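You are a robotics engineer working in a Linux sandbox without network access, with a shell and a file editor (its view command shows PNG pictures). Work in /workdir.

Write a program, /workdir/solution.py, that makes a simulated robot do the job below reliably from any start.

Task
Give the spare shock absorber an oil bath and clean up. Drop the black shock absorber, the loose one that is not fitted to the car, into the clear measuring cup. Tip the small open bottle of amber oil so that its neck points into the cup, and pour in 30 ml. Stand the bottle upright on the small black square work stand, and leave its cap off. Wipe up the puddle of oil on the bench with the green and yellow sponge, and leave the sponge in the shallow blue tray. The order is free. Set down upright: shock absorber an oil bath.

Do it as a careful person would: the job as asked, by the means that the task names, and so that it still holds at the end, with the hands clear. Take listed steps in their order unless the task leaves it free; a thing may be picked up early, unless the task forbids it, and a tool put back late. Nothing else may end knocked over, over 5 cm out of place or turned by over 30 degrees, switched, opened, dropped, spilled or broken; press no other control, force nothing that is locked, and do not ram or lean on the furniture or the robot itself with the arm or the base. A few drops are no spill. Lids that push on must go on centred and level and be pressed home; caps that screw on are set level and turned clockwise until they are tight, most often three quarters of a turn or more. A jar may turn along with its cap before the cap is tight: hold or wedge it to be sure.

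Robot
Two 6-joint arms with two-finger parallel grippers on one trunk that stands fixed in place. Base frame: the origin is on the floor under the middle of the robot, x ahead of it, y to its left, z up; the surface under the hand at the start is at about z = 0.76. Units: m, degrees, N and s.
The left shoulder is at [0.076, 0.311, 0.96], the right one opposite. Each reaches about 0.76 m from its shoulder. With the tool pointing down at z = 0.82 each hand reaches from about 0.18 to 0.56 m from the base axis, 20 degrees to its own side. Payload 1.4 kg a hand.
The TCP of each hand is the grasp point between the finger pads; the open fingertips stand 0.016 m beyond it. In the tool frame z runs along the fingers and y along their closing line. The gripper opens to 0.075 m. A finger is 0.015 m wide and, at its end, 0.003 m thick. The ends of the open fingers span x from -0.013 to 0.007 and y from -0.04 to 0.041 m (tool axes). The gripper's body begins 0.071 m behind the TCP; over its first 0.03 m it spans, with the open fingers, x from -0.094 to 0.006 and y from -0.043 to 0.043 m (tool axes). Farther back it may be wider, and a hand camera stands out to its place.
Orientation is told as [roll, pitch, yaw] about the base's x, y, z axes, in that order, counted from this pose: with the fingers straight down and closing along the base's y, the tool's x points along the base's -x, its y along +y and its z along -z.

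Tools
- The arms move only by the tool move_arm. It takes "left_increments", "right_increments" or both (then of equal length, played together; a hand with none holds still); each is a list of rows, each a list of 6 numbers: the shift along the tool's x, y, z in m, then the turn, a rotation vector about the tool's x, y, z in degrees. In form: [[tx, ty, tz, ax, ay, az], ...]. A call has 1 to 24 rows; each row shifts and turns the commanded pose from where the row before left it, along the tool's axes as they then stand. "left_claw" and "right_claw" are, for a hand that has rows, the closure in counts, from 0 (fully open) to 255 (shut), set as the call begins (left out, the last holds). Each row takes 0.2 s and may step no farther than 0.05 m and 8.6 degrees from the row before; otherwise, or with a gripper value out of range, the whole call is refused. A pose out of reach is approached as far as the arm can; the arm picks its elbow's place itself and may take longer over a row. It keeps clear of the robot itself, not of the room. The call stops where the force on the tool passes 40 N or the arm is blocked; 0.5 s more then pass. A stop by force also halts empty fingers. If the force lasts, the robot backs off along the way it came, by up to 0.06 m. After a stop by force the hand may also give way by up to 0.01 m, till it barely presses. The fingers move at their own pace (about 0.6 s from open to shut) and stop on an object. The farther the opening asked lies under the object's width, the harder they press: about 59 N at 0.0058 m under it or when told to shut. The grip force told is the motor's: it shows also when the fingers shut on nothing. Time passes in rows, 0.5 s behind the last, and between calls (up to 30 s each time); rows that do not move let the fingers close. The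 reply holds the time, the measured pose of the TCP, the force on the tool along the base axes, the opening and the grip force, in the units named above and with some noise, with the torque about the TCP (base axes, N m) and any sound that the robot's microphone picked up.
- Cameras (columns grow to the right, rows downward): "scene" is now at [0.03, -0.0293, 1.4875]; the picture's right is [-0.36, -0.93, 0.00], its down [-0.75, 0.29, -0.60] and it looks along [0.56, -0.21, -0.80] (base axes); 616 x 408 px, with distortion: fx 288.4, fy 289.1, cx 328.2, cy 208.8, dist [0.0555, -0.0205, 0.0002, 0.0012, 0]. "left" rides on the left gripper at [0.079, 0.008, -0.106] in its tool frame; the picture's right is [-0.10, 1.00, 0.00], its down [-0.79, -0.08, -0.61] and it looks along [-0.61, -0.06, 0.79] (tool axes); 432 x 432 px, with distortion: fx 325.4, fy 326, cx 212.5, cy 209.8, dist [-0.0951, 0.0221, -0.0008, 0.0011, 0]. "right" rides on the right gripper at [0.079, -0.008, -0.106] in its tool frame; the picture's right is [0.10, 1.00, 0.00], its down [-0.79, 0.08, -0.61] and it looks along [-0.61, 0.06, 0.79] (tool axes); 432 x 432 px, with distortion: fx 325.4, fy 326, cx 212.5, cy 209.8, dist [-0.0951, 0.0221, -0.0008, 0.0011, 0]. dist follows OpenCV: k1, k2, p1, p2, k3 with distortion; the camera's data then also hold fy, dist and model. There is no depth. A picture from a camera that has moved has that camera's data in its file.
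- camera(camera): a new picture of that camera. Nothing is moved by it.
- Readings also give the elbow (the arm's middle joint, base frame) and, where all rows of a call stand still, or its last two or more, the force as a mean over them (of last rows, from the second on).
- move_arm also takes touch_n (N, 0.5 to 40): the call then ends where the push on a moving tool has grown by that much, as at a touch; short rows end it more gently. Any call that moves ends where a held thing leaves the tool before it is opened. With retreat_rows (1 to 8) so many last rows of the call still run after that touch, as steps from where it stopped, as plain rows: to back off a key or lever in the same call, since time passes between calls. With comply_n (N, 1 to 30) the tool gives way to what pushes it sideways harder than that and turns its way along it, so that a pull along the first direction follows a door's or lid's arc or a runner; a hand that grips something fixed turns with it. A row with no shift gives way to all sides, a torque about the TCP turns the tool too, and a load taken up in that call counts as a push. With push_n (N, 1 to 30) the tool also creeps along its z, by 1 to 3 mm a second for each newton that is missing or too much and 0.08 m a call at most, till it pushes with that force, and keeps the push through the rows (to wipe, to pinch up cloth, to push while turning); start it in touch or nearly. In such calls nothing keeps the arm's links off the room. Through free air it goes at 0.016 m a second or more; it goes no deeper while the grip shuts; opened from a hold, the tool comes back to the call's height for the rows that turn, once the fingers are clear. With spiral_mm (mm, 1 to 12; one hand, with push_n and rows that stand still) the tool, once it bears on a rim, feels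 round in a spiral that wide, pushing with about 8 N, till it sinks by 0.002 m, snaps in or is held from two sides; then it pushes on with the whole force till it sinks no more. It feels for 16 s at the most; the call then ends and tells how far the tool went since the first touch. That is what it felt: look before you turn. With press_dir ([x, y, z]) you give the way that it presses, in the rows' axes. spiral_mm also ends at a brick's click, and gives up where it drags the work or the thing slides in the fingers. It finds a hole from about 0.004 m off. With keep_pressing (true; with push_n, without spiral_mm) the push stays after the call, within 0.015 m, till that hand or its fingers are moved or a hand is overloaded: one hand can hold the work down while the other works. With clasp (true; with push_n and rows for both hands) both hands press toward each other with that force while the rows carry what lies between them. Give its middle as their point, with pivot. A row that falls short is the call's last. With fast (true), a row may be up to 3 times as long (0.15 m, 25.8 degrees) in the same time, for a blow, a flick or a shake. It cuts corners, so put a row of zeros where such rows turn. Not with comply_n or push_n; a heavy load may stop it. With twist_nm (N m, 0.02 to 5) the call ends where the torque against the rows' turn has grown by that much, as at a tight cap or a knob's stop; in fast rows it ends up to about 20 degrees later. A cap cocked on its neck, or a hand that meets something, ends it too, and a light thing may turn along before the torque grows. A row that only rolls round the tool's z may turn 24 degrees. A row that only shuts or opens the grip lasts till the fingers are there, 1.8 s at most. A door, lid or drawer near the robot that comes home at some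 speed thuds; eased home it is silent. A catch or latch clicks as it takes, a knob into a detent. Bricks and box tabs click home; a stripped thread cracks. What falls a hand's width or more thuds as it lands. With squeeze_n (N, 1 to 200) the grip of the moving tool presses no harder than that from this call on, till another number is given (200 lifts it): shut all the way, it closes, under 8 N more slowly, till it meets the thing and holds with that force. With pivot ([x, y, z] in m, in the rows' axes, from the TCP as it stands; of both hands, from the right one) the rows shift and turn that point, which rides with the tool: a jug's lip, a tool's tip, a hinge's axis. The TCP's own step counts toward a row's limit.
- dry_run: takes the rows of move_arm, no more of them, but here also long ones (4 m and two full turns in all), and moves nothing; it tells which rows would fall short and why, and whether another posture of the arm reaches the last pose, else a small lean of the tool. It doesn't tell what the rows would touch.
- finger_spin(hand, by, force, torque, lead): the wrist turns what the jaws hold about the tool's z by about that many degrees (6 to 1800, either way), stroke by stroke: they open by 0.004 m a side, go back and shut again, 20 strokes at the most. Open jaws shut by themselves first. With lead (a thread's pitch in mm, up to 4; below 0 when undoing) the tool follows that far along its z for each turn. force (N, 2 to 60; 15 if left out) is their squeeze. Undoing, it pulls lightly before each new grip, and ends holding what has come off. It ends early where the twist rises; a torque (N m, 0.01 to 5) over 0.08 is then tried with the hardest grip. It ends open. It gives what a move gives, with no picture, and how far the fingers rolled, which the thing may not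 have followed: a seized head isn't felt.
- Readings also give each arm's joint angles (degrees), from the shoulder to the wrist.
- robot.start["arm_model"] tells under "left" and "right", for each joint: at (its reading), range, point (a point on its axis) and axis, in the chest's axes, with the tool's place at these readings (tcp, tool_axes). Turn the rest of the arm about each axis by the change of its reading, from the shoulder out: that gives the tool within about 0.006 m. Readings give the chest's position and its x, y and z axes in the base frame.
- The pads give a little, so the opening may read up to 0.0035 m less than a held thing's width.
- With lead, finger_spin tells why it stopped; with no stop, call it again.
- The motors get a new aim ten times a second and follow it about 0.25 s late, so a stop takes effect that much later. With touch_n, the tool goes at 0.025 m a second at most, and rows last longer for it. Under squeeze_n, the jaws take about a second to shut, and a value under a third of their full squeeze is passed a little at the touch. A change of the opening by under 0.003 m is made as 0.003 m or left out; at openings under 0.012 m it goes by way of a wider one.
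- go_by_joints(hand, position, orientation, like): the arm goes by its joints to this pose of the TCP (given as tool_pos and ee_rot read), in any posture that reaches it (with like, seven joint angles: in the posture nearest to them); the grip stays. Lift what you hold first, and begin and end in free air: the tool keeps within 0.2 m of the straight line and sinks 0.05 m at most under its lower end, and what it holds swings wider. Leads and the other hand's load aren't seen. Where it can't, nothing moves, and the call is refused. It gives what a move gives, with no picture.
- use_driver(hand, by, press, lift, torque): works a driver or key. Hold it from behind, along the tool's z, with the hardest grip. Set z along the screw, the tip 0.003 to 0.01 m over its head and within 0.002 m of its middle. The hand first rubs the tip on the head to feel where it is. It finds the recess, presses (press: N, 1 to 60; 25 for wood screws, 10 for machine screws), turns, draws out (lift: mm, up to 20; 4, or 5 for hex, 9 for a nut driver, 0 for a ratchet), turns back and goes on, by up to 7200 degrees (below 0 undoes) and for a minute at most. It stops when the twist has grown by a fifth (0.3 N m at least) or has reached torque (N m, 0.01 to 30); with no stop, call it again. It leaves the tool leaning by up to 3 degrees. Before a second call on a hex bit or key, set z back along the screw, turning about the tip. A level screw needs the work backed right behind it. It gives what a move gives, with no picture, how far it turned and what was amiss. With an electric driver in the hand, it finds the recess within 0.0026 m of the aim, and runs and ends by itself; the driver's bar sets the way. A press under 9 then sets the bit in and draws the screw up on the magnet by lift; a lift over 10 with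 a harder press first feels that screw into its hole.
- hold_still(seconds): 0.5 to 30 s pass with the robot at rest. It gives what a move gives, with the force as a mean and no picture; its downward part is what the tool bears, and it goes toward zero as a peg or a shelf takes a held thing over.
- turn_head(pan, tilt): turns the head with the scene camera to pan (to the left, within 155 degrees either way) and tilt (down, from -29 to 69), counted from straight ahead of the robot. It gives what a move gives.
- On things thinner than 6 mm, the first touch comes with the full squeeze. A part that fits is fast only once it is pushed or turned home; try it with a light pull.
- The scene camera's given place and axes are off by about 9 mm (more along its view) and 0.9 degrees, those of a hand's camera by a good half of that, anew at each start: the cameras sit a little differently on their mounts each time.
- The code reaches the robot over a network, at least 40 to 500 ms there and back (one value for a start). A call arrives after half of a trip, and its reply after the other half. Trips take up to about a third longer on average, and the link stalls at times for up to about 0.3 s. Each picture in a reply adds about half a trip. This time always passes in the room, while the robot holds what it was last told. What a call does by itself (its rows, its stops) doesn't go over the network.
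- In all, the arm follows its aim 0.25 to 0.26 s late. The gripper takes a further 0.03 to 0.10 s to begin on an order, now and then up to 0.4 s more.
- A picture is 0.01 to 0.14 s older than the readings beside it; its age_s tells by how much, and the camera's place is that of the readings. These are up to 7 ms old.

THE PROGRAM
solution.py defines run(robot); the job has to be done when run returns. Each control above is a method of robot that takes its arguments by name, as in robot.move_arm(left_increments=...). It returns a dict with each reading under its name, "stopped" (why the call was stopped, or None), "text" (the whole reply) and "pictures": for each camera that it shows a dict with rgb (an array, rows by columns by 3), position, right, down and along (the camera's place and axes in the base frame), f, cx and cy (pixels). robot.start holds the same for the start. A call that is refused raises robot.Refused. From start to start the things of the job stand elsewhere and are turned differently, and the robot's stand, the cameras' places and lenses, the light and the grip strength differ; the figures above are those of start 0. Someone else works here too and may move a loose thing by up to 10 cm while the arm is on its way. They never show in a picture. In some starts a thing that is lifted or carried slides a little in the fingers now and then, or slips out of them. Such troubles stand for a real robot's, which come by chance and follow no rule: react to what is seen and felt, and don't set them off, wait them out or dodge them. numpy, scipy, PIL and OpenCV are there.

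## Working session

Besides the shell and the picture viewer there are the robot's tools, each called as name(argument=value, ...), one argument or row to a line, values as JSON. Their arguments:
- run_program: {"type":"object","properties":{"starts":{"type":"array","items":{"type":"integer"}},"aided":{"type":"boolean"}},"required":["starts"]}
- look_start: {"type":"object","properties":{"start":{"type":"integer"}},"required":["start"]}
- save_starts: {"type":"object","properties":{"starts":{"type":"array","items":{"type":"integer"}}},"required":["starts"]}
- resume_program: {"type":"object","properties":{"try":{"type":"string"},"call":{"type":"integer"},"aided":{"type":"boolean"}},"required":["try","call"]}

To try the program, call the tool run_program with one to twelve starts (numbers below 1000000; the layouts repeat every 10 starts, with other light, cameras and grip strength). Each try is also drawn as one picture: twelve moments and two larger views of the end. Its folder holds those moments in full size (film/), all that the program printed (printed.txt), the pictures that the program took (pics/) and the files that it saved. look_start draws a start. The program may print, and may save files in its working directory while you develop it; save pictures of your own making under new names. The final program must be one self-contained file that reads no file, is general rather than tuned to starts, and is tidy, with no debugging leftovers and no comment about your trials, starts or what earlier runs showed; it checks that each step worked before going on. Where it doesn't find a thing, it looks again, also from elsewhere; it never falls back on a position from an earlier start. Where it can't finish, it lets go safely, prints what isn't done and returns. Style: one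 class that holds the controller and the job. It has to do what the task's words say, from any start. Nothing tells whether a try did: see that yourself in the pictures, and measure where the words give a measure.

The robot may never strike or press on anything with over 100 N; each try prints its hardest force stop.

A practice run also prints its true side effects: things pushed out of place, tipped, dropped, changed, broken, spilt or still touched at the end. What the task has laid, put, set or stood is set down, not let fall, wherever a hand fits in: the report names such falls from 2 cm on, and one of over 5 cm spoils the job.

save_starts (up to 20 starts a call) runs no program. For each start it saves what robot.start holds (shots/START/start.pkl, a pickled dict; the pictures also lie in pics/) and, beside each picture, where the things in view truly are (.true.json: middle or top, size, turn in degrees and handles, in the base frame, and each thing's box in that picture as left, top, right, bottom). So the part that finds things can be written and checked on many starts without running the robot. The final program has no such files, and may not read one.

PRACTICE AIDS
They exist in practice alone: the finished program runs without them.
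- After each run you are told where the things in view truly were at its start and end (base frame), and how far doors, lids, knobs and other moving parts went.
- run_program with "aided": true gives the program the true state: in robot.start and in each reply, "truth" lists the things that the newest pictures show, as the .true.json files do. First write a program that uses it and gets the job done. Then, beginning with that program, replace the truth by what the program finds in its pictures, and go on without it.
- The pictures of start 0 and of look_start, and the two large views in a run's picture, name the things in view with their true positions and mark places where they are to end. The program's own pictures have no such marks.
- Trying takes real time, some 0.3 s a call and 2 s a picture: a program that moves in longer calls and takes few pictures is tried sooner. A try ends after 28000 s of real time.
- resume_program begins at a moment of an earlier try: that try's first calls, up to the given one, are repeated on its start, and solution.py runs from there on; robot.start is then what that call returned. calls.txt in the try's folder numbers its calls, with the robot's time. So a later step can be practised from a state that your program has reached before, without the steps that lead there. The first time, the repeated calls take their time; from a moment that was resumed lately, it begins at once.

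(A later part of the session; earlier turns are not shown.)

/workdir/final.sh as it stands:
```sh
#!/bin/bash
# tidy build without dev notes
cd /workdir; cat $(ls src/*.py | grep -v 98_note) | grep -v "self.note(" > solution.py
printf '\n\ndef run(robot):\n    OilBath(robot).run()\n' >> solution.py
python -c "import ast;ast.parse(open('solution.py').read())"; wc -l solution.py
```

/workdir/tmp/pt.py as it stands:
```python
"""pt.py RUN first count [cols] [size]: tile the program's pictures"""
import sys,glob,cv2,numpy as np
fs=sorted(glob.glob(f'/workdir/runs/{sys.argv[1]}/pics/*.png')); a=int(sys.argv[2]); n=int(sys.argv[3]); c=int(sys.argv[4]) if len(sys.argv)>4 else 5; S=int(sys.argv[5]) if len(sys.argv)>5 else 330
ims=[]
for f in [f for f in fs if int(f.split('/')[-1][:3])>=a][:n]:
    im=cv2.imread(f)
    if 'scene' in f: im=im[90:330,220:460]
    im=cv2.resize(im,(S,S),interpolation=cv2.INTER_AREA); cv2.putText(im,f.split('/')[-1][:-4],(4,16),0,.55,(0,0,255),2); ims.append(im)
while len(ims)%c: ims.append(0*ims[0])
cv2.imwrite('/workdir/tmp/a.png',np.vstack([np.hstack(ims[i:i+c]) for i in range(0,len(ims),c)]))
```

```bash
cd /workdir && for d in runs/050_*; do echo $d; grep -E "^  rest|TROUBLE|STOP|REMARK|(releasing|grasping) (bottle|shock)" $d/out.txt | cut -c1-150; done
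```

```text
runs/050_start221
  STOPPED stopped in row 1 (right hand): the held thing left the tool; the commanded pose is now the 0.0399 6.1
  grasping bottle e(-4 12 0) [0.62, 0.008, 0.814] 0 tool [0.6166 0.021  0.8162] open 0.0749 [0.0, -0.5, -1.8]
  TROUBLE RuntimeError('faked: no way')
  TROUBLE RuntimeError('faked: no way')
  rest bottle [0.642 0.028 0.76 ] -30.0 0.5868
  releasing bottle e(-3 11 5) t1/2 [0.649, 0.015, 0.814] 2 tool [0.6466 0.0254 0.823 ] open 0.0419 [-5.8, 1.7, 6.2]
  grasping bottle e(-5 13 0) [0.651, 0.014, 0.814] 0 tool [0.646  0.0269 0.8131] open 0.0749 [3.9, -1.5, -1.1]
  releasing bottle e(-7 14 -1) t1/1 [0.67, 0.15, 0.864] 1 tool [0.6603 0.1641 0.8589] open 0.0426 [-1.3, -0.4, 1.3]
  grasping shock e(-11 12 0) y-7 [0.545, 0.268, 0.768] 0 tool [0.5461 0.2856 0.7775] open 0.0396 [7.2, -0.4, 1.9]
  rest shock [0.516 0.298 0.76 ] 105.0 1.343
  rest shock [0.498 0.298 0.76 ] 105.0 0.36
  releasing shock e(-18 18 6) [0.519, 0.282, 0.768] 17 tool [0.4969 0.3156 0.7834] open 0.0145 [2.3, -0.5, 7.3]
  grasping shock e(-18 12 0) y-7 [0.517, 0.282, 0.768] 0 tool [0.4923 0.3162 0.7776] open 0.0399 [0.3, 0.9, -0.2]
  releasing shock e(-10 9 3) [0.456, 0.186, 0.794] 77 tool [0.4421 0.1962 0.8208] open 0.0152 [-1.8, -0.6, 4.7]
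runs/050_start224
  grasping bottle e(1 7 0) [0.64, -0.057, 0.814] 0 tool [ 0.6408 -0.0509  0.8194] open 0.0749 [-6.4, 2.5, 1.9]
  TROUBLE RuntimeError('faked: no way')
  TROUBLE RuntimeError('faked: no way')
  rest bottle [ 0.624 -0.044  0.76 ] -30.0 0.3621
  releasing bottle e(-1 4 3) t1/1 [0.625, -0.049, 0.814] 1 tool [ 0.6249 -0.0457  0.8215] open 0.0418 [-2.7, 1.7, 2.4]
  grasping bottle e(1 7 0) [0.625, -0.049, 0.814] 0 tool [ 0.6259 -0.0425  0.816 ] open 0.0749 [-6.8, 3.5, 1.2]
  releasing bottle e(0 9 2) t1/1 [0.709, 0.055, 0.864] 1 tool [0.7092 0.0639 0.8674] open 0.0418 [-8.0, 3.5, 1.4]
  grasping shock e(-3 6 0) y-8 [0.467, 0.166, 0.768] 0 tool [0.4749 0.1737 0.7782] open 0.0399 [4.1, -1.2, 0.4]
  rest shock [0.48  0.244 0.76 ] 60.0 1.9794
  rest shock [0.48  0.262 0.76 ] 60.0 0.36
  releasing shock e(-3 8 -1) [0.481, 0.254, 0.768] 2 tool [0.4833 0.2706 0.7769] open 0.0152 [-0.4, 0.2, 3.4]
  grasping shock e(-4 9 0) y-7 [0.481, 0.254, 0.768] 0 tool [0.4636 0.242  0.7786] open 0.0403 [-4.4, 0.3, 2.1]
  releasing shock e(-0 8 2) [0.593, 0.136, 0.794] 78 tool [0.5866 0.1452 0.8208] open 0.0152 [-1.1, 0.1, 4.3]
runs/050_start226
  STOPPED stopped in row 1 (right hand): the held thing left the tool; the commanded pose is now the 0.0396 6.4
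  grasping bottle e(7 7 0) [0.652, -0.041, 0.814] 0 tool [ 0.6624 -0.0331  0.8183] open 0.075 [5.0, -2.6, -1.8]
  TROUBLE RuntimeError('faked: no way')
  TROUBLE RuntimeError('faked: no way')
  rest bottle [ 0.66  -0.062  0.76 ] -30.0 0.6961
  releasing bottle e(7 7 2) t1/0 [0.659, -0.07, 0.814] 0 tool [ 0.6684 -0.0642  0.8199] open 0.0423 [-5.9, 2.8, 3.2]
  grasping bottle e(8 9 0) [0.658, -0.07, 0.814] 0 tool [ 0.6714 -0.0593  0.8189] open 0.075 [6.7, -4.2, -1.5]
  STOPPED stopped in row 6 (left hand): the held thing left the tool; the commanded pose is now the  0.0186 0.2
  TROUBLE RuntimeError('the bottle slipped from the fingers')
  grasping bottle e(8 10 0) [0.663, -0.077, 0.814] 0 tool [ 0.6711 -0.0656  0.8152] open 0.075 [-3.0, 0.2, -0.9]
  releasing bottle e(7 12 1) t0/0 [0.719, 0.052, 0.864] 0 tool [0.7261 0.0634 0.8677] open 0.0423 [1.1, 0.1, 2.0]
  grasping shock e(1 8 0) y-7 [0.466, 0.08, 0.768] 0 tool [0.4827 0.0823 0.7791] open 0.04 [0.3, 0.5, 2.1]
  rest shock [0.48  0.028 0.76 ] -135.0 2.413
  rest shock [0.48  0.028 0.76 ] -135.0 0.0
  releasing shock e(4 9 0) [0.476, 0.019, 0.768] 1 tool [0.4706 0.0183 0.777 ] open 0.0155 [1.2, -1.6, 3.1]
  grasping shock e(4 9 0) y-7 [0.476, 0.019, 0.768] 0 tool [0.4643 0.0118 0.78  ] open 0.04 [-1.0, 0.9, 1.6]
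  releasing shock e(1 10 -5) [0.578, 0.162, 0.796] 79 tool [0.5739 0.1733 0.8152] open 0.0152 [0.3, -0.8, 1.5]
runs/050_start229
  grasping bottle e(2 0 0) [0.635, -0.054, 0.814] 0 tool [ 0.6376 -0.054   0.8153] open 0.0749 [-7.4, 4.9, 1.0]
  TROUBLE RuntimeError('faked: no way')
  TROUBLE RuntimeError('faked: no way')
  rest bottle [ 0.624 -0.08   0.76 ] -15.0 0.7405
  releasing bottle e(1 -3 3) t1/0 [0.623, -0.079, 0.814] 0 tool [ 0.6253 -0.082   0.8152] open 0.0417 [-4.8, 3.4, 2.3]
  grasping bottle e(2 -0 0) [0.623, -0.079, 0.814] 0 tool [ 0.6254 -0.0793  0.8154] open 0.0749 [8.7, -6.1, -3.4]
  releasing bottle e(2 -4 -1) t0/1 [0.669, 0.051, 0.864] 1 tool [0.6709 0.0471 0.8631] open 0.0421 [1.3, -1.3, 0.8]
  grasping shock e(-1 -1 0) y-8 [0.436, 0.103, 0.768] 0 tool [0.4447 0.0922 0.7778] open 0.0402 [0.3, 1.1, 2.3]
  rest shock [0.426 0.118 0.76 ] -90.0 0.8653
  rest shock [0.426 0.154 0.76 ] -90.0 0.72
  releasing shock e(-1 0 -1) [0.426, 0.154, 0.768] 3 tool [0.4254 0.1406 0.7757] open 0.0152 [-2.3, 1.7, 2.8]
  grasping shock e(-1 1 0) y-8 [0.426, 0.154, 0.768] 0 tool [0.4259 0.1781 0.7786] open 0.0402 [0.4, 0.3, 2.6]
  releasing shock e(1 -0 2) [0.548, 0.169, 0.794] 78 tool [0.5445 0.1697 0.8205] open 0.0152 [1.1, -1.5, 2.2]
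```

```bash
cd /workdir && ./final.sh && awk 'length>120' solution.py; grep -n "self.note\|open(\|pickle\|truth\|rest_options" solution.py; cp solution.py tmp/final_v8.py
```

```text
1497 solution.py
```

run_program(
  starts=[230,231,232,233,234,235,236,237,238,239],
)

```text
start 230: the program ran to its end; ended at 302 s after 185 calls; force stops 0; side effects: none; picture: runs/051_start230/film.png
truly, at the start (base frame, m): shock absorber middle [0.368, 0.114, 0.768], turned 28.0 degrees; measuring cup middle [0.504, 0.145, 0.79], turned 62.0 degrees; shock oil bottle middle [0.584, -0.058, 0.814], turned -125.0 degrees; car work stand top [0.62, 0.1, 0.81], turned 180.0 degrees; sponge middle [0.422, -0.133, 0.776]; parts tray middle [0.564, -0.188, 0.77], turned 76.0 degrees; motor wire middle [0.651, -0.412, 0.762], turned -80.0 degrees; battery pack middle [0.655, -0.17, 0.771], turned -94.0 degrees; motor wire middle [0.686, -0.412, 0.762], turned -90.0 degrees; electric motor middle [0.755, -0.32, 0.787], turned -90.0 degrees; battery pack middle [0.725, -0.16, 0.771], turned -87.0 degrees; electric motor middle [0.755, -0.38, 0.787], turned -90.0 degrees; oil bottle cap middle [0.66, -0.02, 0.768], turned -90.0 degrees; charger mode dial middle [0.831, -0.235, 0.81], turned to 0.0 degrees (shut 0.0, open 120.0)
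truly, at the end (base frame, m): shock absorber middle [0.517, 0.141, 0.793], turned -173.0 degrees; measuring cup middle [0.508, 0.144, 0.79], turned 62.0 degrees; shock oil bottle middle [0.62, 0.099, 0.864], turned -77.0 degrees; car work stand top [0.62, 0.1, 0.81], turned 180.0 degrees; sponge middle [0.562, -0.2, 0.78]; parts tray middle [0.56, -0.199, 0.77], turned 77.0 degrees
truly, parts that move: charger mode dial turns from 0 (shut) to 120 (open) degrees: 0 at the start, 0 to 0 on the way, 0 at the end; front left car wheel turns from 0 (shut) to 360 (open) degrees: -0 at the start, -0 to -0 on the way, -0 at the end; front suspension arm turns from 0 (shut) to 6 (open) degrees: -0 at the start, -0 to -0 on the way, -0 at the end; front suspension arm turns from 0 (shut) to 6 (open) degrees: -0 at the start, -0 to -0 on the way, -0 at the end; front right car wheel turns from 0 (shut) to 360 (open) degrees: -0 at the start, -0 to -0 on the way, -0 at the end; right steering hub turns from -18 (shut) to 18 (open) degrees: -0 at the start, -0 to -0 on the way, -0 at the end; left steering hub turns from -18 (shut) to 18 (open) degrees: -0 at the start, -0 to -0 on the way, -0 at the end; kitchen scale tare button slides from 0 (shut) to 2 (open) mm: -0 at the start, -0 to -0 on the way, -0 at the end
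pour: the bottle slipped from the fingers
The cup was last measured at 30.3 ml of oil.

start 231: the program ran to its end; ended at 272 s after 161 calls; force stops 0; side effects: none; picture: runs/051_start231/film.png
truly, at the start (base frame, m): shock absorber middle [0.545, 0.268, 0.768], turned -149.0 degrees; measuring cup middle [0.442, 0.188, 0.79], turned 85.0 degrees; shock oil bottle middle [0.62, 0.008, 0.814], turned 174.0 degrees; car work stand top [0.67, 0.15, 0.81], turned -180.0 degrees; sponge middle [0.434, -0.069, 0.776]; parts tray middle [0.593, -0.101, 0.77], turned -51.0 degrees; motor wire middle [0.701, -0.362, 0.762], turned -80.0 degrees; motor wire middle [0.736, -0.362, 0.762], turned -90.0 degrees; solder reel middle [0.715, -0.456, 0.772], turned -90.0 degrees; battery pack middle [0.705, -0.12, 0.771], turned -94.0 degrees; electric motor middle [0.805, -0.33, 0.787], turned -90.0 degrees; electric motor middle [0.805, -0.27, 0.787], turned -90.0 degrees; battery pack middle [0.775, -0.11, 0.771], turned -87.0 degrees
truly, at the end (base frame, m): shock absorber middle [0.453, 0.184, 0.793], turned -178.0 degrees; measuring cup middle [0.445, 0.187, 0.79], turned 85.0 degrees; shock oil bottle middle [0.669, 0.147, 0.864], turned -174.0 degrees; car work stand top [0.67, 0.15, 0.81], turned 180.0 degrees; sponge middle [0.59, -0.095, 0.781]; parts tray middle [0.589, -0.096, 0.77], turned -52.0 degrees
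truly, parts that move: front left car wheel turns from 0 (shut) to 360 (open) degrees: -0 at the start, -0 to -0 on the way, -0 at the end; front suspension arm turns from 0 (shut) to 6 (open) degrees: -0 at the start, -0 to -0 on the way, -0 at the end; front suspension arm turns from 0 (shut) to 6 (open) degrees: -0 at the start, -0 to -0 on the way, -0 at the end; right steering hub turns from -18 (shut) to 18 (open) degrees: -0 at the start, -0 to -0 on the way, -0 at the end; front right car wheel turns from 0 (shut) to 360 (open) degrees: -0 at the start, -0 to -0 on the way, -0 at the end; left steering hub turns from -18 (shut) to 18 (open) degrees: -0 at the start, -0 to -0 on the way, -0 at the end; charger mode dial turns from 0 (shut) to 120 (open) degrees: 0 at the start, 0 to 0 on the way, 0 at the end; charger start key slides from 0 (shut) to 2 (open) mm: -0 at the start, -0 to -0 on the way, -0 at the end
The cup was last measured at 29.6 ml of oil.

start 232: the program ran to its end; ended at 285 s after 168 calls; force stops 0; side effects: none; picture: runs/051_start232/film.png
truly, at the start (base frame, m): shock absorber middle [0.506, 0.197, 0.768], turned -7.0 degrees; measuring cup middle [0.558, 0.275, 0.79], turned 0.0 degrees; shock oil bottle middle [0.575, -0.028, 0.814], turned 178.0 degrees; car work stand top [0.67, 0.1, 0.81], turned 180.0 degrees; sponge middle [0.421, -0.134, 0.776]; parts tray middle [0.549, -0.167, 0.77], turned -51.0 degrees; motor wire middle [0.701, -0.412, 0.762], turned -80.0 degrees; battery pack middle [0.705, -0.17, 0.771], turned -94.0 degrees; motor wire middle [0.736, -0.412, 0.762], turned -90.0 degrees; battery pack middle [0.775, -0.16, 0.771], turned -87.0 degrees; electric motor middle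 [0.805, -0.32, 0.787], turned -90.0 degrees; electric motor middle [0.805, -0.38, 0.787], turned -90.0 degrees; oil bottle cap middle [0.71, -0.02, 0.768], turned -90.0 degrees
truly, at the end (base frame, m): shock absorber middle [0.573, 0.276, 0.793], turned -165.0 degrees; measuring cup middle [0.564, 0.275, 0.79], turned -1.0 degrees; shock oil bottle middle [0.669, 0.097, 0.864], turned -154.0 degrees; car work stand top [0.67, 0.1, 0.81], turned 180.0 degrees; sponge middle [0.547, -0.159, 0.78]; parts tray middle [0.546, -0.16, 0.77], turned -52.0 degrees
truly, parts that move: front left car wheel turns from 0 (shut) to 360 (open) degrees: -0 at the start, -0 to -0 on the way, -0 at the end; left steering hub turns from -18 (shut) to 18 (open) degrees: -0 at the start, -0 to -0 on the way, -0 at the end; front suspension arm turns from 0 (shut) to 6 (open) degrees: -0 at the start, -0 to -0 on the way, -0 at the end; front suspension arm turns from 0 (shut) to 6 (open) degrees: -0 at the start, -0 to -0 on the way, -0 at the end; front right car wheel turns from 0 (shut) to 360 (open) degrees: -0 at the start, -0 to -0 on the way, -0 at the end; right steering hub turns from -18 (shut) to 18 (open) degrees: -0 at the start, -0 to -0 on the way, -0 at the end; kitchen scale tare button slides from 0 (shut) to 2 (open) mm: -0 at the start, -0 to -0 on the way, -0 at the end; charger mode dial turns from 0 (shut) to 120 (open) degrees: 0 at the start, 0 to 0 on the way, 0 at the end
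The cup was last measured at 30.0 ml of oil.

start 233: the program ran to its end; ended at 317 s after 148 calls; force stops 0; side effects: none; picture: runs/051_start233/film.png
truly, at the start (base frame, m): shock absorber middle [0.381, 0.145, 0.768], turned 108.0 degrees; measuring cup middle [0.497, 0.216, 0.79], turned -168.0 degrees; shock oil bottle middle [0.521, 0.111, 0.814], turned -24.0 degrees; car work stand top [0.62, 0.1, 0.81], turned 180.0 degrees; sponge middle [0.428, -0.181, 0.776]; parts tray middle [0.555, -0.15, 0.77], turned -167.0 degrees; battery pack middle [0.655, -0.17, 0.771], turned -94.0 degrees; solder reel middle [0.665, -0.506, 0.772], turned -90.0 degrees; electric motor middle [0.755, -0.32, 0.787], turned -90.0 degrees; battery pack middle [0.725, -0.16, 0.771], turned -87.0 degrees; electric motor middle [0.755, -0.38, 0.787], turned -90.0 degrees; oil bottle cap middle [0.66, -0.02, 0.768], turned -90.0 degrees; car work stand middle [0.62, 0.1, 0.785], turned -90.0 degrees; charger mode dial middle [0.831, -0.235, 0.81], turned to 0.0 degrees (shut 0.0, open 120.0)
truly, at the end (base frame, m): shock absorber middle [0.509, 0.214, 0.794], turned 7.0 degrees; measuring cup middle [0.497, 0.216, 0.79], turned -168.0 degrees; shock oil bottle middle [0.615, 0.101, 0.864], turned -65.0 degrees; car work stand top [0.62, 0.1, 0.81], turned -180.0 degrees; sponge middle [0.548, -0.149, 0.78]; parts tray middle [0.548, -0.149, 0.77], turned -168.0 degrees
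truly, parts that move: charger mode dial turns from 0 (shut) to 120 (open) degrees: 0 at the start, 0 to 0 on the way, 0 at the end; front left car wheel turns from 0 (shut) to 360 (open) degrees: -0 at the start, -0 to -0 on the way, -0 at the end; front suspension arm turns from 0 (shut) to 6 (open) degrees: -0 at the start, -0 to -0 on the way, -0 at the end; front suspension arm turns from 0 (shut) to 6 (open) degrees: -0 at the start, -0 to -0 on the way, -0 at the end; front right car wheel turns from 0 (shut) to 360 (open) degrees: -0 at the start, -0 to -0 on the way, -0 at the end; left steering hub turns from -18 (shut) to 18 (open) degrees: -0 at the start, -0 to -0 on the way, -0 at the end; right steering hub turns from -18 (shut) to 18 (open) degrees: -0 at the start, -0 to -0 on the way, -0 at the end; charger start key slides from 0 (shut) to 2 (open) mm: -0 at the start, -0 to -0 on the way, -0 at the end
The cup was last measured at 29.3 ml of oil.

start 234: the program ran to its end; ended at 787 s after 346 calls; force stops 0; side effects: shock oil tipped; spilled 22 ml or g; something was spilt; picture: runs/051_start234/film.png
truly, at the start (base frame, m): shock absorber middle [0.467, 0.166, 0.768], turned 20.0 degrees; measuring cup middle [0.585, 0.138, 0.79], turned -154.0 degrees; shock oil bottle middle [0.64, -0.057, 0.814], turned -15.0 degrees; car work stand top [0.72, 0.05, 0.81], turned 180.0 degrees; sponge middle [0.466, -0.14, 0.776]; parts tray middle [0.621, -0.187, 0.77], turned 110.0 degrees
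truly, at the end (base frame, m): shock absorber middle [0.594, 0.126, 0.794], turned 174.0 degrees; measuring cup middle [0.587, 0.135, 0.79], turned -154.0 degrees; shock oil bottle middle [0.604, 0.04, 0.782], turned 40.0 degrees; car work stand top [0.72, 0.05, 0.81], turned 180.0 degrees; sponge middle [0.623, -0.196, 0.78]; parts tray middle [0.621, -0.197, 0.77], turned 112.0 degrees
truly, parts that move: front left car wheel turns from 0 (shut) to 360 (open) degrees: -0 at the start, -0 to -0 on the way, -0 at the end; front suspension arm turns from 0 (shut) to 6 (open) degrees: -0 at the start, -0 to -0 on the way, -0 at the end; front suspension arm turns from 0 (shut) to 6 (open) degrees: -0 at the start, -0 to -0 on the way, -0 at the end; front right car wheel turns from 0 (shut) to 360 (open) degrees: -0 at the start, -0 to -0 on the way, -0 at the end; right steering hub turns from -18 (shut) to 18 (open) degrees: -0 at the start, -0 to -0 on the way, -0 at the end; kitchen scale tare button slides from 0 (shut) to 2 (open) mm: -0 at the start, -0 to -0 on the way, -0 at the end; left steering hub turns from -18 (shut) to 18 (open) degrees: -0 at the start, -0 to -0 on the way, -0 at the end; charger mode dial turns from 0 (shut) to 120 (open) degrees: 0 at the start, 0 to 0 on the way, 0 at the end
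pour: the bottle slipped from the fingers
pour: the bottle is not where it was expected
pour: the bottle is not where it was expected
pour: the bottle is not where it was expected
pour: the bottle is not where it was expected
pour: the bottle is not where it was expected
stand_bottle: the bottle is not where it was expected
stand_bottle: the bottle is not where it was expected
stand_bottle: the bottle is not where it was expected
stand_bottle: the bottle is not where it was expected
stand_bottle: the bottle is not where it was expected
stand_bottle: the bottle is not where it was expected
bathe_shock: the cup is not where it was expected
bathe_shock: the cup is not where it was expected
The cup was last measured at 0.0 ml of oil.
Not done: the cup does not hold 30 ml of oil.
Not done: the bottle is not on the work stand.

start 235: the program ran to its end; ended at 272 s after 155 calls; force stops 0; side effects: none; picture: runs/051_start235/film.png
truly, at the start (base frame, m): shock absorber middle [0.473, 0.273, 0.768], turned -126.0 degrees; measuring cup middle [0.614, 0.314, 0.79], turned 127.0 degrees; shock oil bottle middle [0.655, 0.027, 0.814], turned -92.0 degrees; car work stand top [0.72, 0.15, 0.81], turned 180.0 degrees; sponge middle [0.547, -0.027, 0.776]; parts tray middle [0.632, -0.148, 0.77], turned 164.0 degrees; solder reel middle [0.765, -0.456, 0.772], turned -90.0 degrees; battery pack middle [0.755, -0.12, 0.771], turned -94.0 degrees
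truly, at the end (base frame, m): shock absorber middle [0.627, 0.314, 0.794], turned 26.0 degrees; measuring cup middle [0.616, 0.314, 0.79], turned 127.0 degrees; shock oil bottle middle [0.718, 0.15, 0.864], turned -87.0 degrees; car work stand top [0.72, 0.15, 0.81], turned -180.0 degrees; sponge middle [0.632, -0.139, 0.78]; parts tray middle [0.631, -0.141, 0.77], turned 163.0 degrees
truly, parts that move: front left car wheel turns from 0 (shut) to 360 (open) degrees: -0 at the start, -0 to -0 on the way, -0 at the end; front suspension arm turns from 0 (shut) to 6 (open) degrees: -0 at the start, -0 to -0 on the way, -0 at the end; front suspension arm turns from 0 (shut) to 6 (open) degrees: -0 at the start, -0 to -0 on the way, -0 at the end; front right car wheel turns from 0 (shut) to 360 (open) degrees: -0 at the start, -0 to -0 on the way, -0 at the end; right steering hub turns from -18 (shut) to 18 (open) degrees: -0 at the start, -0 to -0 on the way, -0 at the end; left steering hub turns from -18 (shut) to 18 (open) degrees: -0 at the start, -0 to -0 on the way, -0 at the end; charger mode dial turns from 0 (shut) to 120 (open) degrees: 0 at the start, 0 to 0 on the way, 0 at the end; front suspension arm turns from 0 (shut) to 6 (open) degrees: -0 at the start, -0 to -0 on the way, -0 at the end
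The cup was last measured at 29.3 ml of oil.

start 236: the program ran to its end; ended at 343 s after 183 calls; force stops 0; side effects: none; picture: runs/051_start236/film.png
truly, at the start (base frame, m): shock absorber middle [0.466, 0.08, 0.768], turned -9.0 degrees; measuring cup middle [0.569, 0.163, 0.79], turned 62.0 degrees; shock oil bottle middle [0.652, -0.041, 0.814], turned 143.0 degrees; car work stand top [0.72, 0.05, 0.81], turned 180.0 degrees; sponge middle [0.482, -0.202, 0.776]; parts tray middle [0.653, -0.199, 0.77], turned 38.0 degrees
truly, at the end (base frame, m): shock absorber middle [0.582, 0.159, 0.794], turned -173.0 degrees; measuring cup middle [0.572, 0.162, 0.79], turned 62.0 degrees; shock oil bottle middle [0.707, 0.054, 0.864], turned -178.0 degrees; car work stand top [0.72, 0.05, 0.81], turned 180.0 degrees; sponge middle [0.648, -0.205, 0.78]; parts tray middle [0.647, -0.203, 0.77], turned 40.0 degrees
truly, parts that move: front left car wheel turns from 0 (shut) to 360 (open) degrees: -0 at the start, -0 to -0 on the way, -0 at the end; front suspension arm turns from 0 (shut) to 6 (open) degrees: -0 at the start, -0 to -0 on the way, -0 at the end; front suspension arm turns from 0 (shut) to 6 (open) degrees: -0 at the start, -0 to -0 on the way, -0 at the end; right steering hub turns from -18 (shut) to 18 (open) degrees: -0 at the start, -0 to -0 on the way, -0 at the end; front right car wheel turns from 0 (shut) to 360 (open) degrees: -0 at the start, -0 to -0 on the way, -0 at the end; left steering hub turns from -18 (shut) to 18 (open) degrees: -0 at the start, -0 to -0 on the way, -0 at the end; charger mode dial turns from 0 (shut) to 120 (open) degrees: 0 at the start, 0 to 0 on the way, 0 at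 the end; motor shaft turns from 0 (shut) to 360 (open) degrees: 0 at the start, 0 to 0 on the way, 0 at the end
The cup was last measured at 29.2 ml of oil.

start 237: the program ran to its end; ended at 313 s after 166 calls; force stops 0; side effects: none; picture: runs/051_start237/film.png
truly, at the start (base frame, m): shock absorber middle [0.379, 0.201, 0.768], turned 53.0 degrees; measuring cup middle [0.49, 0.159, 0.79], turned -122.0 degrees; shock oil bottle middle [0.508, -0.114, 0.814], turned -109.0 degrees; car work stand top [0.62, 0.1, 0.81], turned 180.0 degrees; sponge middle [0.389, -0.087, 0.776]; parts tray middle [0.458, -0.22, 0.77], turned -108.0 degrees; car work stand middle [0.62, 0.1, 0.785], turned -90.0 degrees
truly, at the end (base frame, m): shock absorber middle [0.502, 0.157, 0.793], turned 162.0 degrees; measuring cup middle [0.492, 0.159, 0.79], turned -122.0 degrees; shock oil bottle middle [0.617, 0.099, 0.864], turned -54.0 degrees; car work stand top [0.62, 0.1, 0.81], turned 180.0 degrees; sponge middle [0.457, -0.227, 0.78]; parts tray middle [0.457, -0.226, 0.77], turned -108.0 degrees
truly, parts that move: front left car wheel turns from 0 (shut) to 360 (open) degrees: -0 at the start, -0 to -0 on the way, -0 at the end; front suspension arm turns from 0 (shut) to 6 (open) degrees: -0 at the start, -0 to -0 on the way, -0 at the end; front suspension arm turns from 0 (shut) to 6 (open) degrees: -0 at the start, -0 to -0 on the way, -0 at the end; front right car wheel turns from 0 (shut) to 360 (open) degrees: -0 at the start, -0 to -0 on the way, -0 at the end; right steering hub turns from -18 (shut) to 18 (open) degrees: -0 at the start, -0 to -0 on the way, -0 at the end; left steering hub turns from -18 (shut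) to 18 (open) degrees: -0 at the start, -0 to -0 on the way, -0 at the end; charger mode dial turns from 0 (shut) to 120 (open) degrees: 0 at the start, 0 to 0 on the way, 0 at the end; motor shaft turns from 0 (shut) to 360 (open) degrees: 0 at the start, 0 to 0 on the way, 0 at the end
bathe_shock: the shock slipped from the fingers
bathe_shock: the shock is not where it was expected
The cup was last measured at 29.8 ml of oil.

start 238: the program ran to its end; ended at 271 s after 168 calls; force stops 0; side effects: none; picture: runs/051_start238/film.png
truly, at the start (base frame, m): shock absorber middle [0.387, 0.299, 0.768], turned -100.0 degrees; measuring cup middle [0.494, 0.248, 0.79], turned -74.0 degrees; shock oil bottle middle [0.565, 0.025, 0.814], turned -147.0 degrees; car work stand top [0.62, 0.15, 0.81], turned 180.0 degrees; sponge middle [0.436, -0.04, 0.776]; parts tray middle [0.52, -0.2, 0.77], turned -157.0 degrees; motor wire middle [0.651, -0.362, 0.762], turned -80.0 degrees; motor wire middle [0.686, -0.362, 0.762], turned -90.0 degrees; battery pack middle [0.655, -0.12, 0.771], turned -94.0 degrees; electric motor middle [0.755, -0.27, 0.787], turned -90.0 degrees; electric motor middle [0.755, -0.33, 0.787], turned -90.0 degrees; battery pack middle [0.725, -0.11, 0.771], turned -87.0 degrees; car work stand middle [0.62, 0.15, 0.785], turned -90.0 degrees; soldering iron middle [0.75, -0.488, 0.794], turned -90.0 degrees; oil bottle cap middle [0.66, 0.03, 0.768], turned -90.0 degrees; white-rimmed spare wheel middle [0.66, -0.63, 0.774], turned -90.0 degrees
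truly, at the end (base frame, m): shock absorber middle [0.509, 0.248, 0.793], turned -162.0 degrees; measuring cup middle [0.501, 0.248, 0.79], turned -75.0 degrees; shock oil bottle middle [0.622, 0.148, 0.864], turned -122.0 degrees; car work stand top [0.62, 0.15, 0.81], turned 180.0 degrees; sponge middle [0.514, -0.199, 0.78]; parts tray middle [0.515, -0.2, 0.77], turned -158.0 degrees
truly, parts that move: front left car wheel turns from 0 (shut) to 360 (open) degrees: -0 at the start, -0 to -0 on the way, -0 at the end; left steering hub turns from -18 (shut) to 18 (open) degrees: -0 at the start, -0 to -0 on the way, -0 at the end; front suspension arm turns from 0 (shut) to 6 (open) degrees: -0 at the start, -0 to -0 on the way, -0 at the end; front suspension arm turns from 0 (shut) to 6 (open) degrees: -0 at the start, -0 to -0 on the way, -0 at the end; right steering hub turns from -18 (shut) to 18 (open) degrees: -0 at the start, -0 to -0 on the way, -0 at the end; front right car wheel turns from 0 (shut) to 360 (open) degrees: -0 at the start, -0 to -0 on the way, -0 at the end; kitchen scale tare button slides from 0 (shut) to 2 (open) mm: -0 at the start, -0 to -0 on the way, -0 at the end; charger mode dial turns from 0 (shut) to 120 (open) degrees: 0 at the start, 0 to 0 on the way, 0 at the end
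bathe_shock: the shock is not where it was expected
The cup was last measured at 30.0 ml of oil.

start 239: the program ran to its end; ended at 294 s after 174 calls; force stops 0; side effects: none; picture: runs/051_start239/film.png
truly, at the start (base frame, m): shock absorber middle [0.436, 0.103, 0.768], turned -36.0 degrees; measuring cup middle [0.537, 0.173, 0.79], turned 72.0 degrees; shock oil bottle middle [0.635, -0.054, 0.814], turned -162.0 degrees; car work stand top [0.67, 0.05, 0.81], turned 180.0 degrees; sponge middle [0.426, -0.165, 0.776]; parts tray middle [0.592, -0.305, 0.77], turned 67.0 degrees
truly, at the end (base frame, m): shock absorber middle [0.548, 0.171, 0.793], turned -20.0 degrees; measuring cup middle [0.538, 0.173, 0.79], turned 72.0 degrees; shock oil bottle middle [0.668, 0.049, 0.864], turned 173.0 degrees; car work stand top [0.67, 0.05, 0.81], turned 180.0 degrees; sponge middle [0.59, -0.314, 0.78]; parts tray middle [0.589, -0.314, 0.77], turned 68.0 degrees
truly, parts that move: front left car wheel turns from 0 (shut) to 360 (open) degrees: -0 at the start, -0 to -0 on the way, -0 at the end; front suspension arm turns from 0 (shut) to 6 (open) degrees: -0 at the start, -0 to -0 on the way, -0 at the end; front suspension arm turns from 0 (shut) to 6 (open) degrees: -0 at the start, -0 to -0 on the way, -0 at the end; front right car wheel turns from 0 (shut) to 360 (open) degrees: -0 at the start, -0 to -0 on the way, -0 at the end; right steering hub turns from -18 (shut) to 18 (open) degrees: -0 at the start, -0 to -0 on the way, -0 at the end; left steering hub turns from -18 (shut) to 18 (open) degrees: -0 at the start, -0 to -0 on the way, -0 at the end; charger mode dial turns from 0 (shut) to 120 (open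) degrees: 0 at the start, 0 to 0 on the way, 0 at the end; front suspension arm turns from 0 (shut) to 6 (open) degrees: -0 at the start, -0 to -0 on the way, -0 at the end
bathe_shock: the shock is not where it was expected
The cup was last measured at 31.8 ml of oil.
```

```bash
cd /workdir; sed -n '56,90p' runs/051_start234/calls.txt | tr '\n' ';'; echo; ls runs/051_start234/pics/*.png | xargs -n1 basename | sed -n '18,36p' | tr '\n' ' '; python tmp/pt.py 051_start234 78 8 4 400
```

```text
56 141.2 s move_arm;57 145.4 s move_arm;58 147.0 s turn_head;59 147.5 s camera;60 153.2 s move_arm;61 153.7 s camera;62 157.1 s move_arm;63 157.5 s camera;64 160.3 s move_arm;65 160.7 s camera;66 163.7 s move_arm;67 166.7 s move_arm;68 169.0 s move_arm;69 169.4 s camera;70 173.5 s move_arm;71 175.3 s move_arm;72 177.6 s move_arm;73 182.8 s move_arm;74 184.3 s turn_head;75 184.8 s camera;76 186.8 s turn_head;77 187.3 s camera;78 189.5 s turn_head;79 190.2 s camera;80 194.4 s move_arm;81 194.9 s camera;82 199.1 s move_arm;83 203.3 s move_arm;84 203.9 s camera;85 208.7 s move_arm;86 209.2 s camera;87 211.9 s move_arm;88 216.3 s move_arm;89 218.0 s turn_head;90 218.5 s camera;
062_scene.png 064_right.png 074_right.png 079_scene.png 081_left.png 084_left.png 086_left.png 091_left.png 098_scene.png 100_scene.png 102_scene.png 104_left.png 108_left.png 110_left.png 115_scene.png 117_scene.png 119_scene.png 121_left.png 125_left.png 
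```

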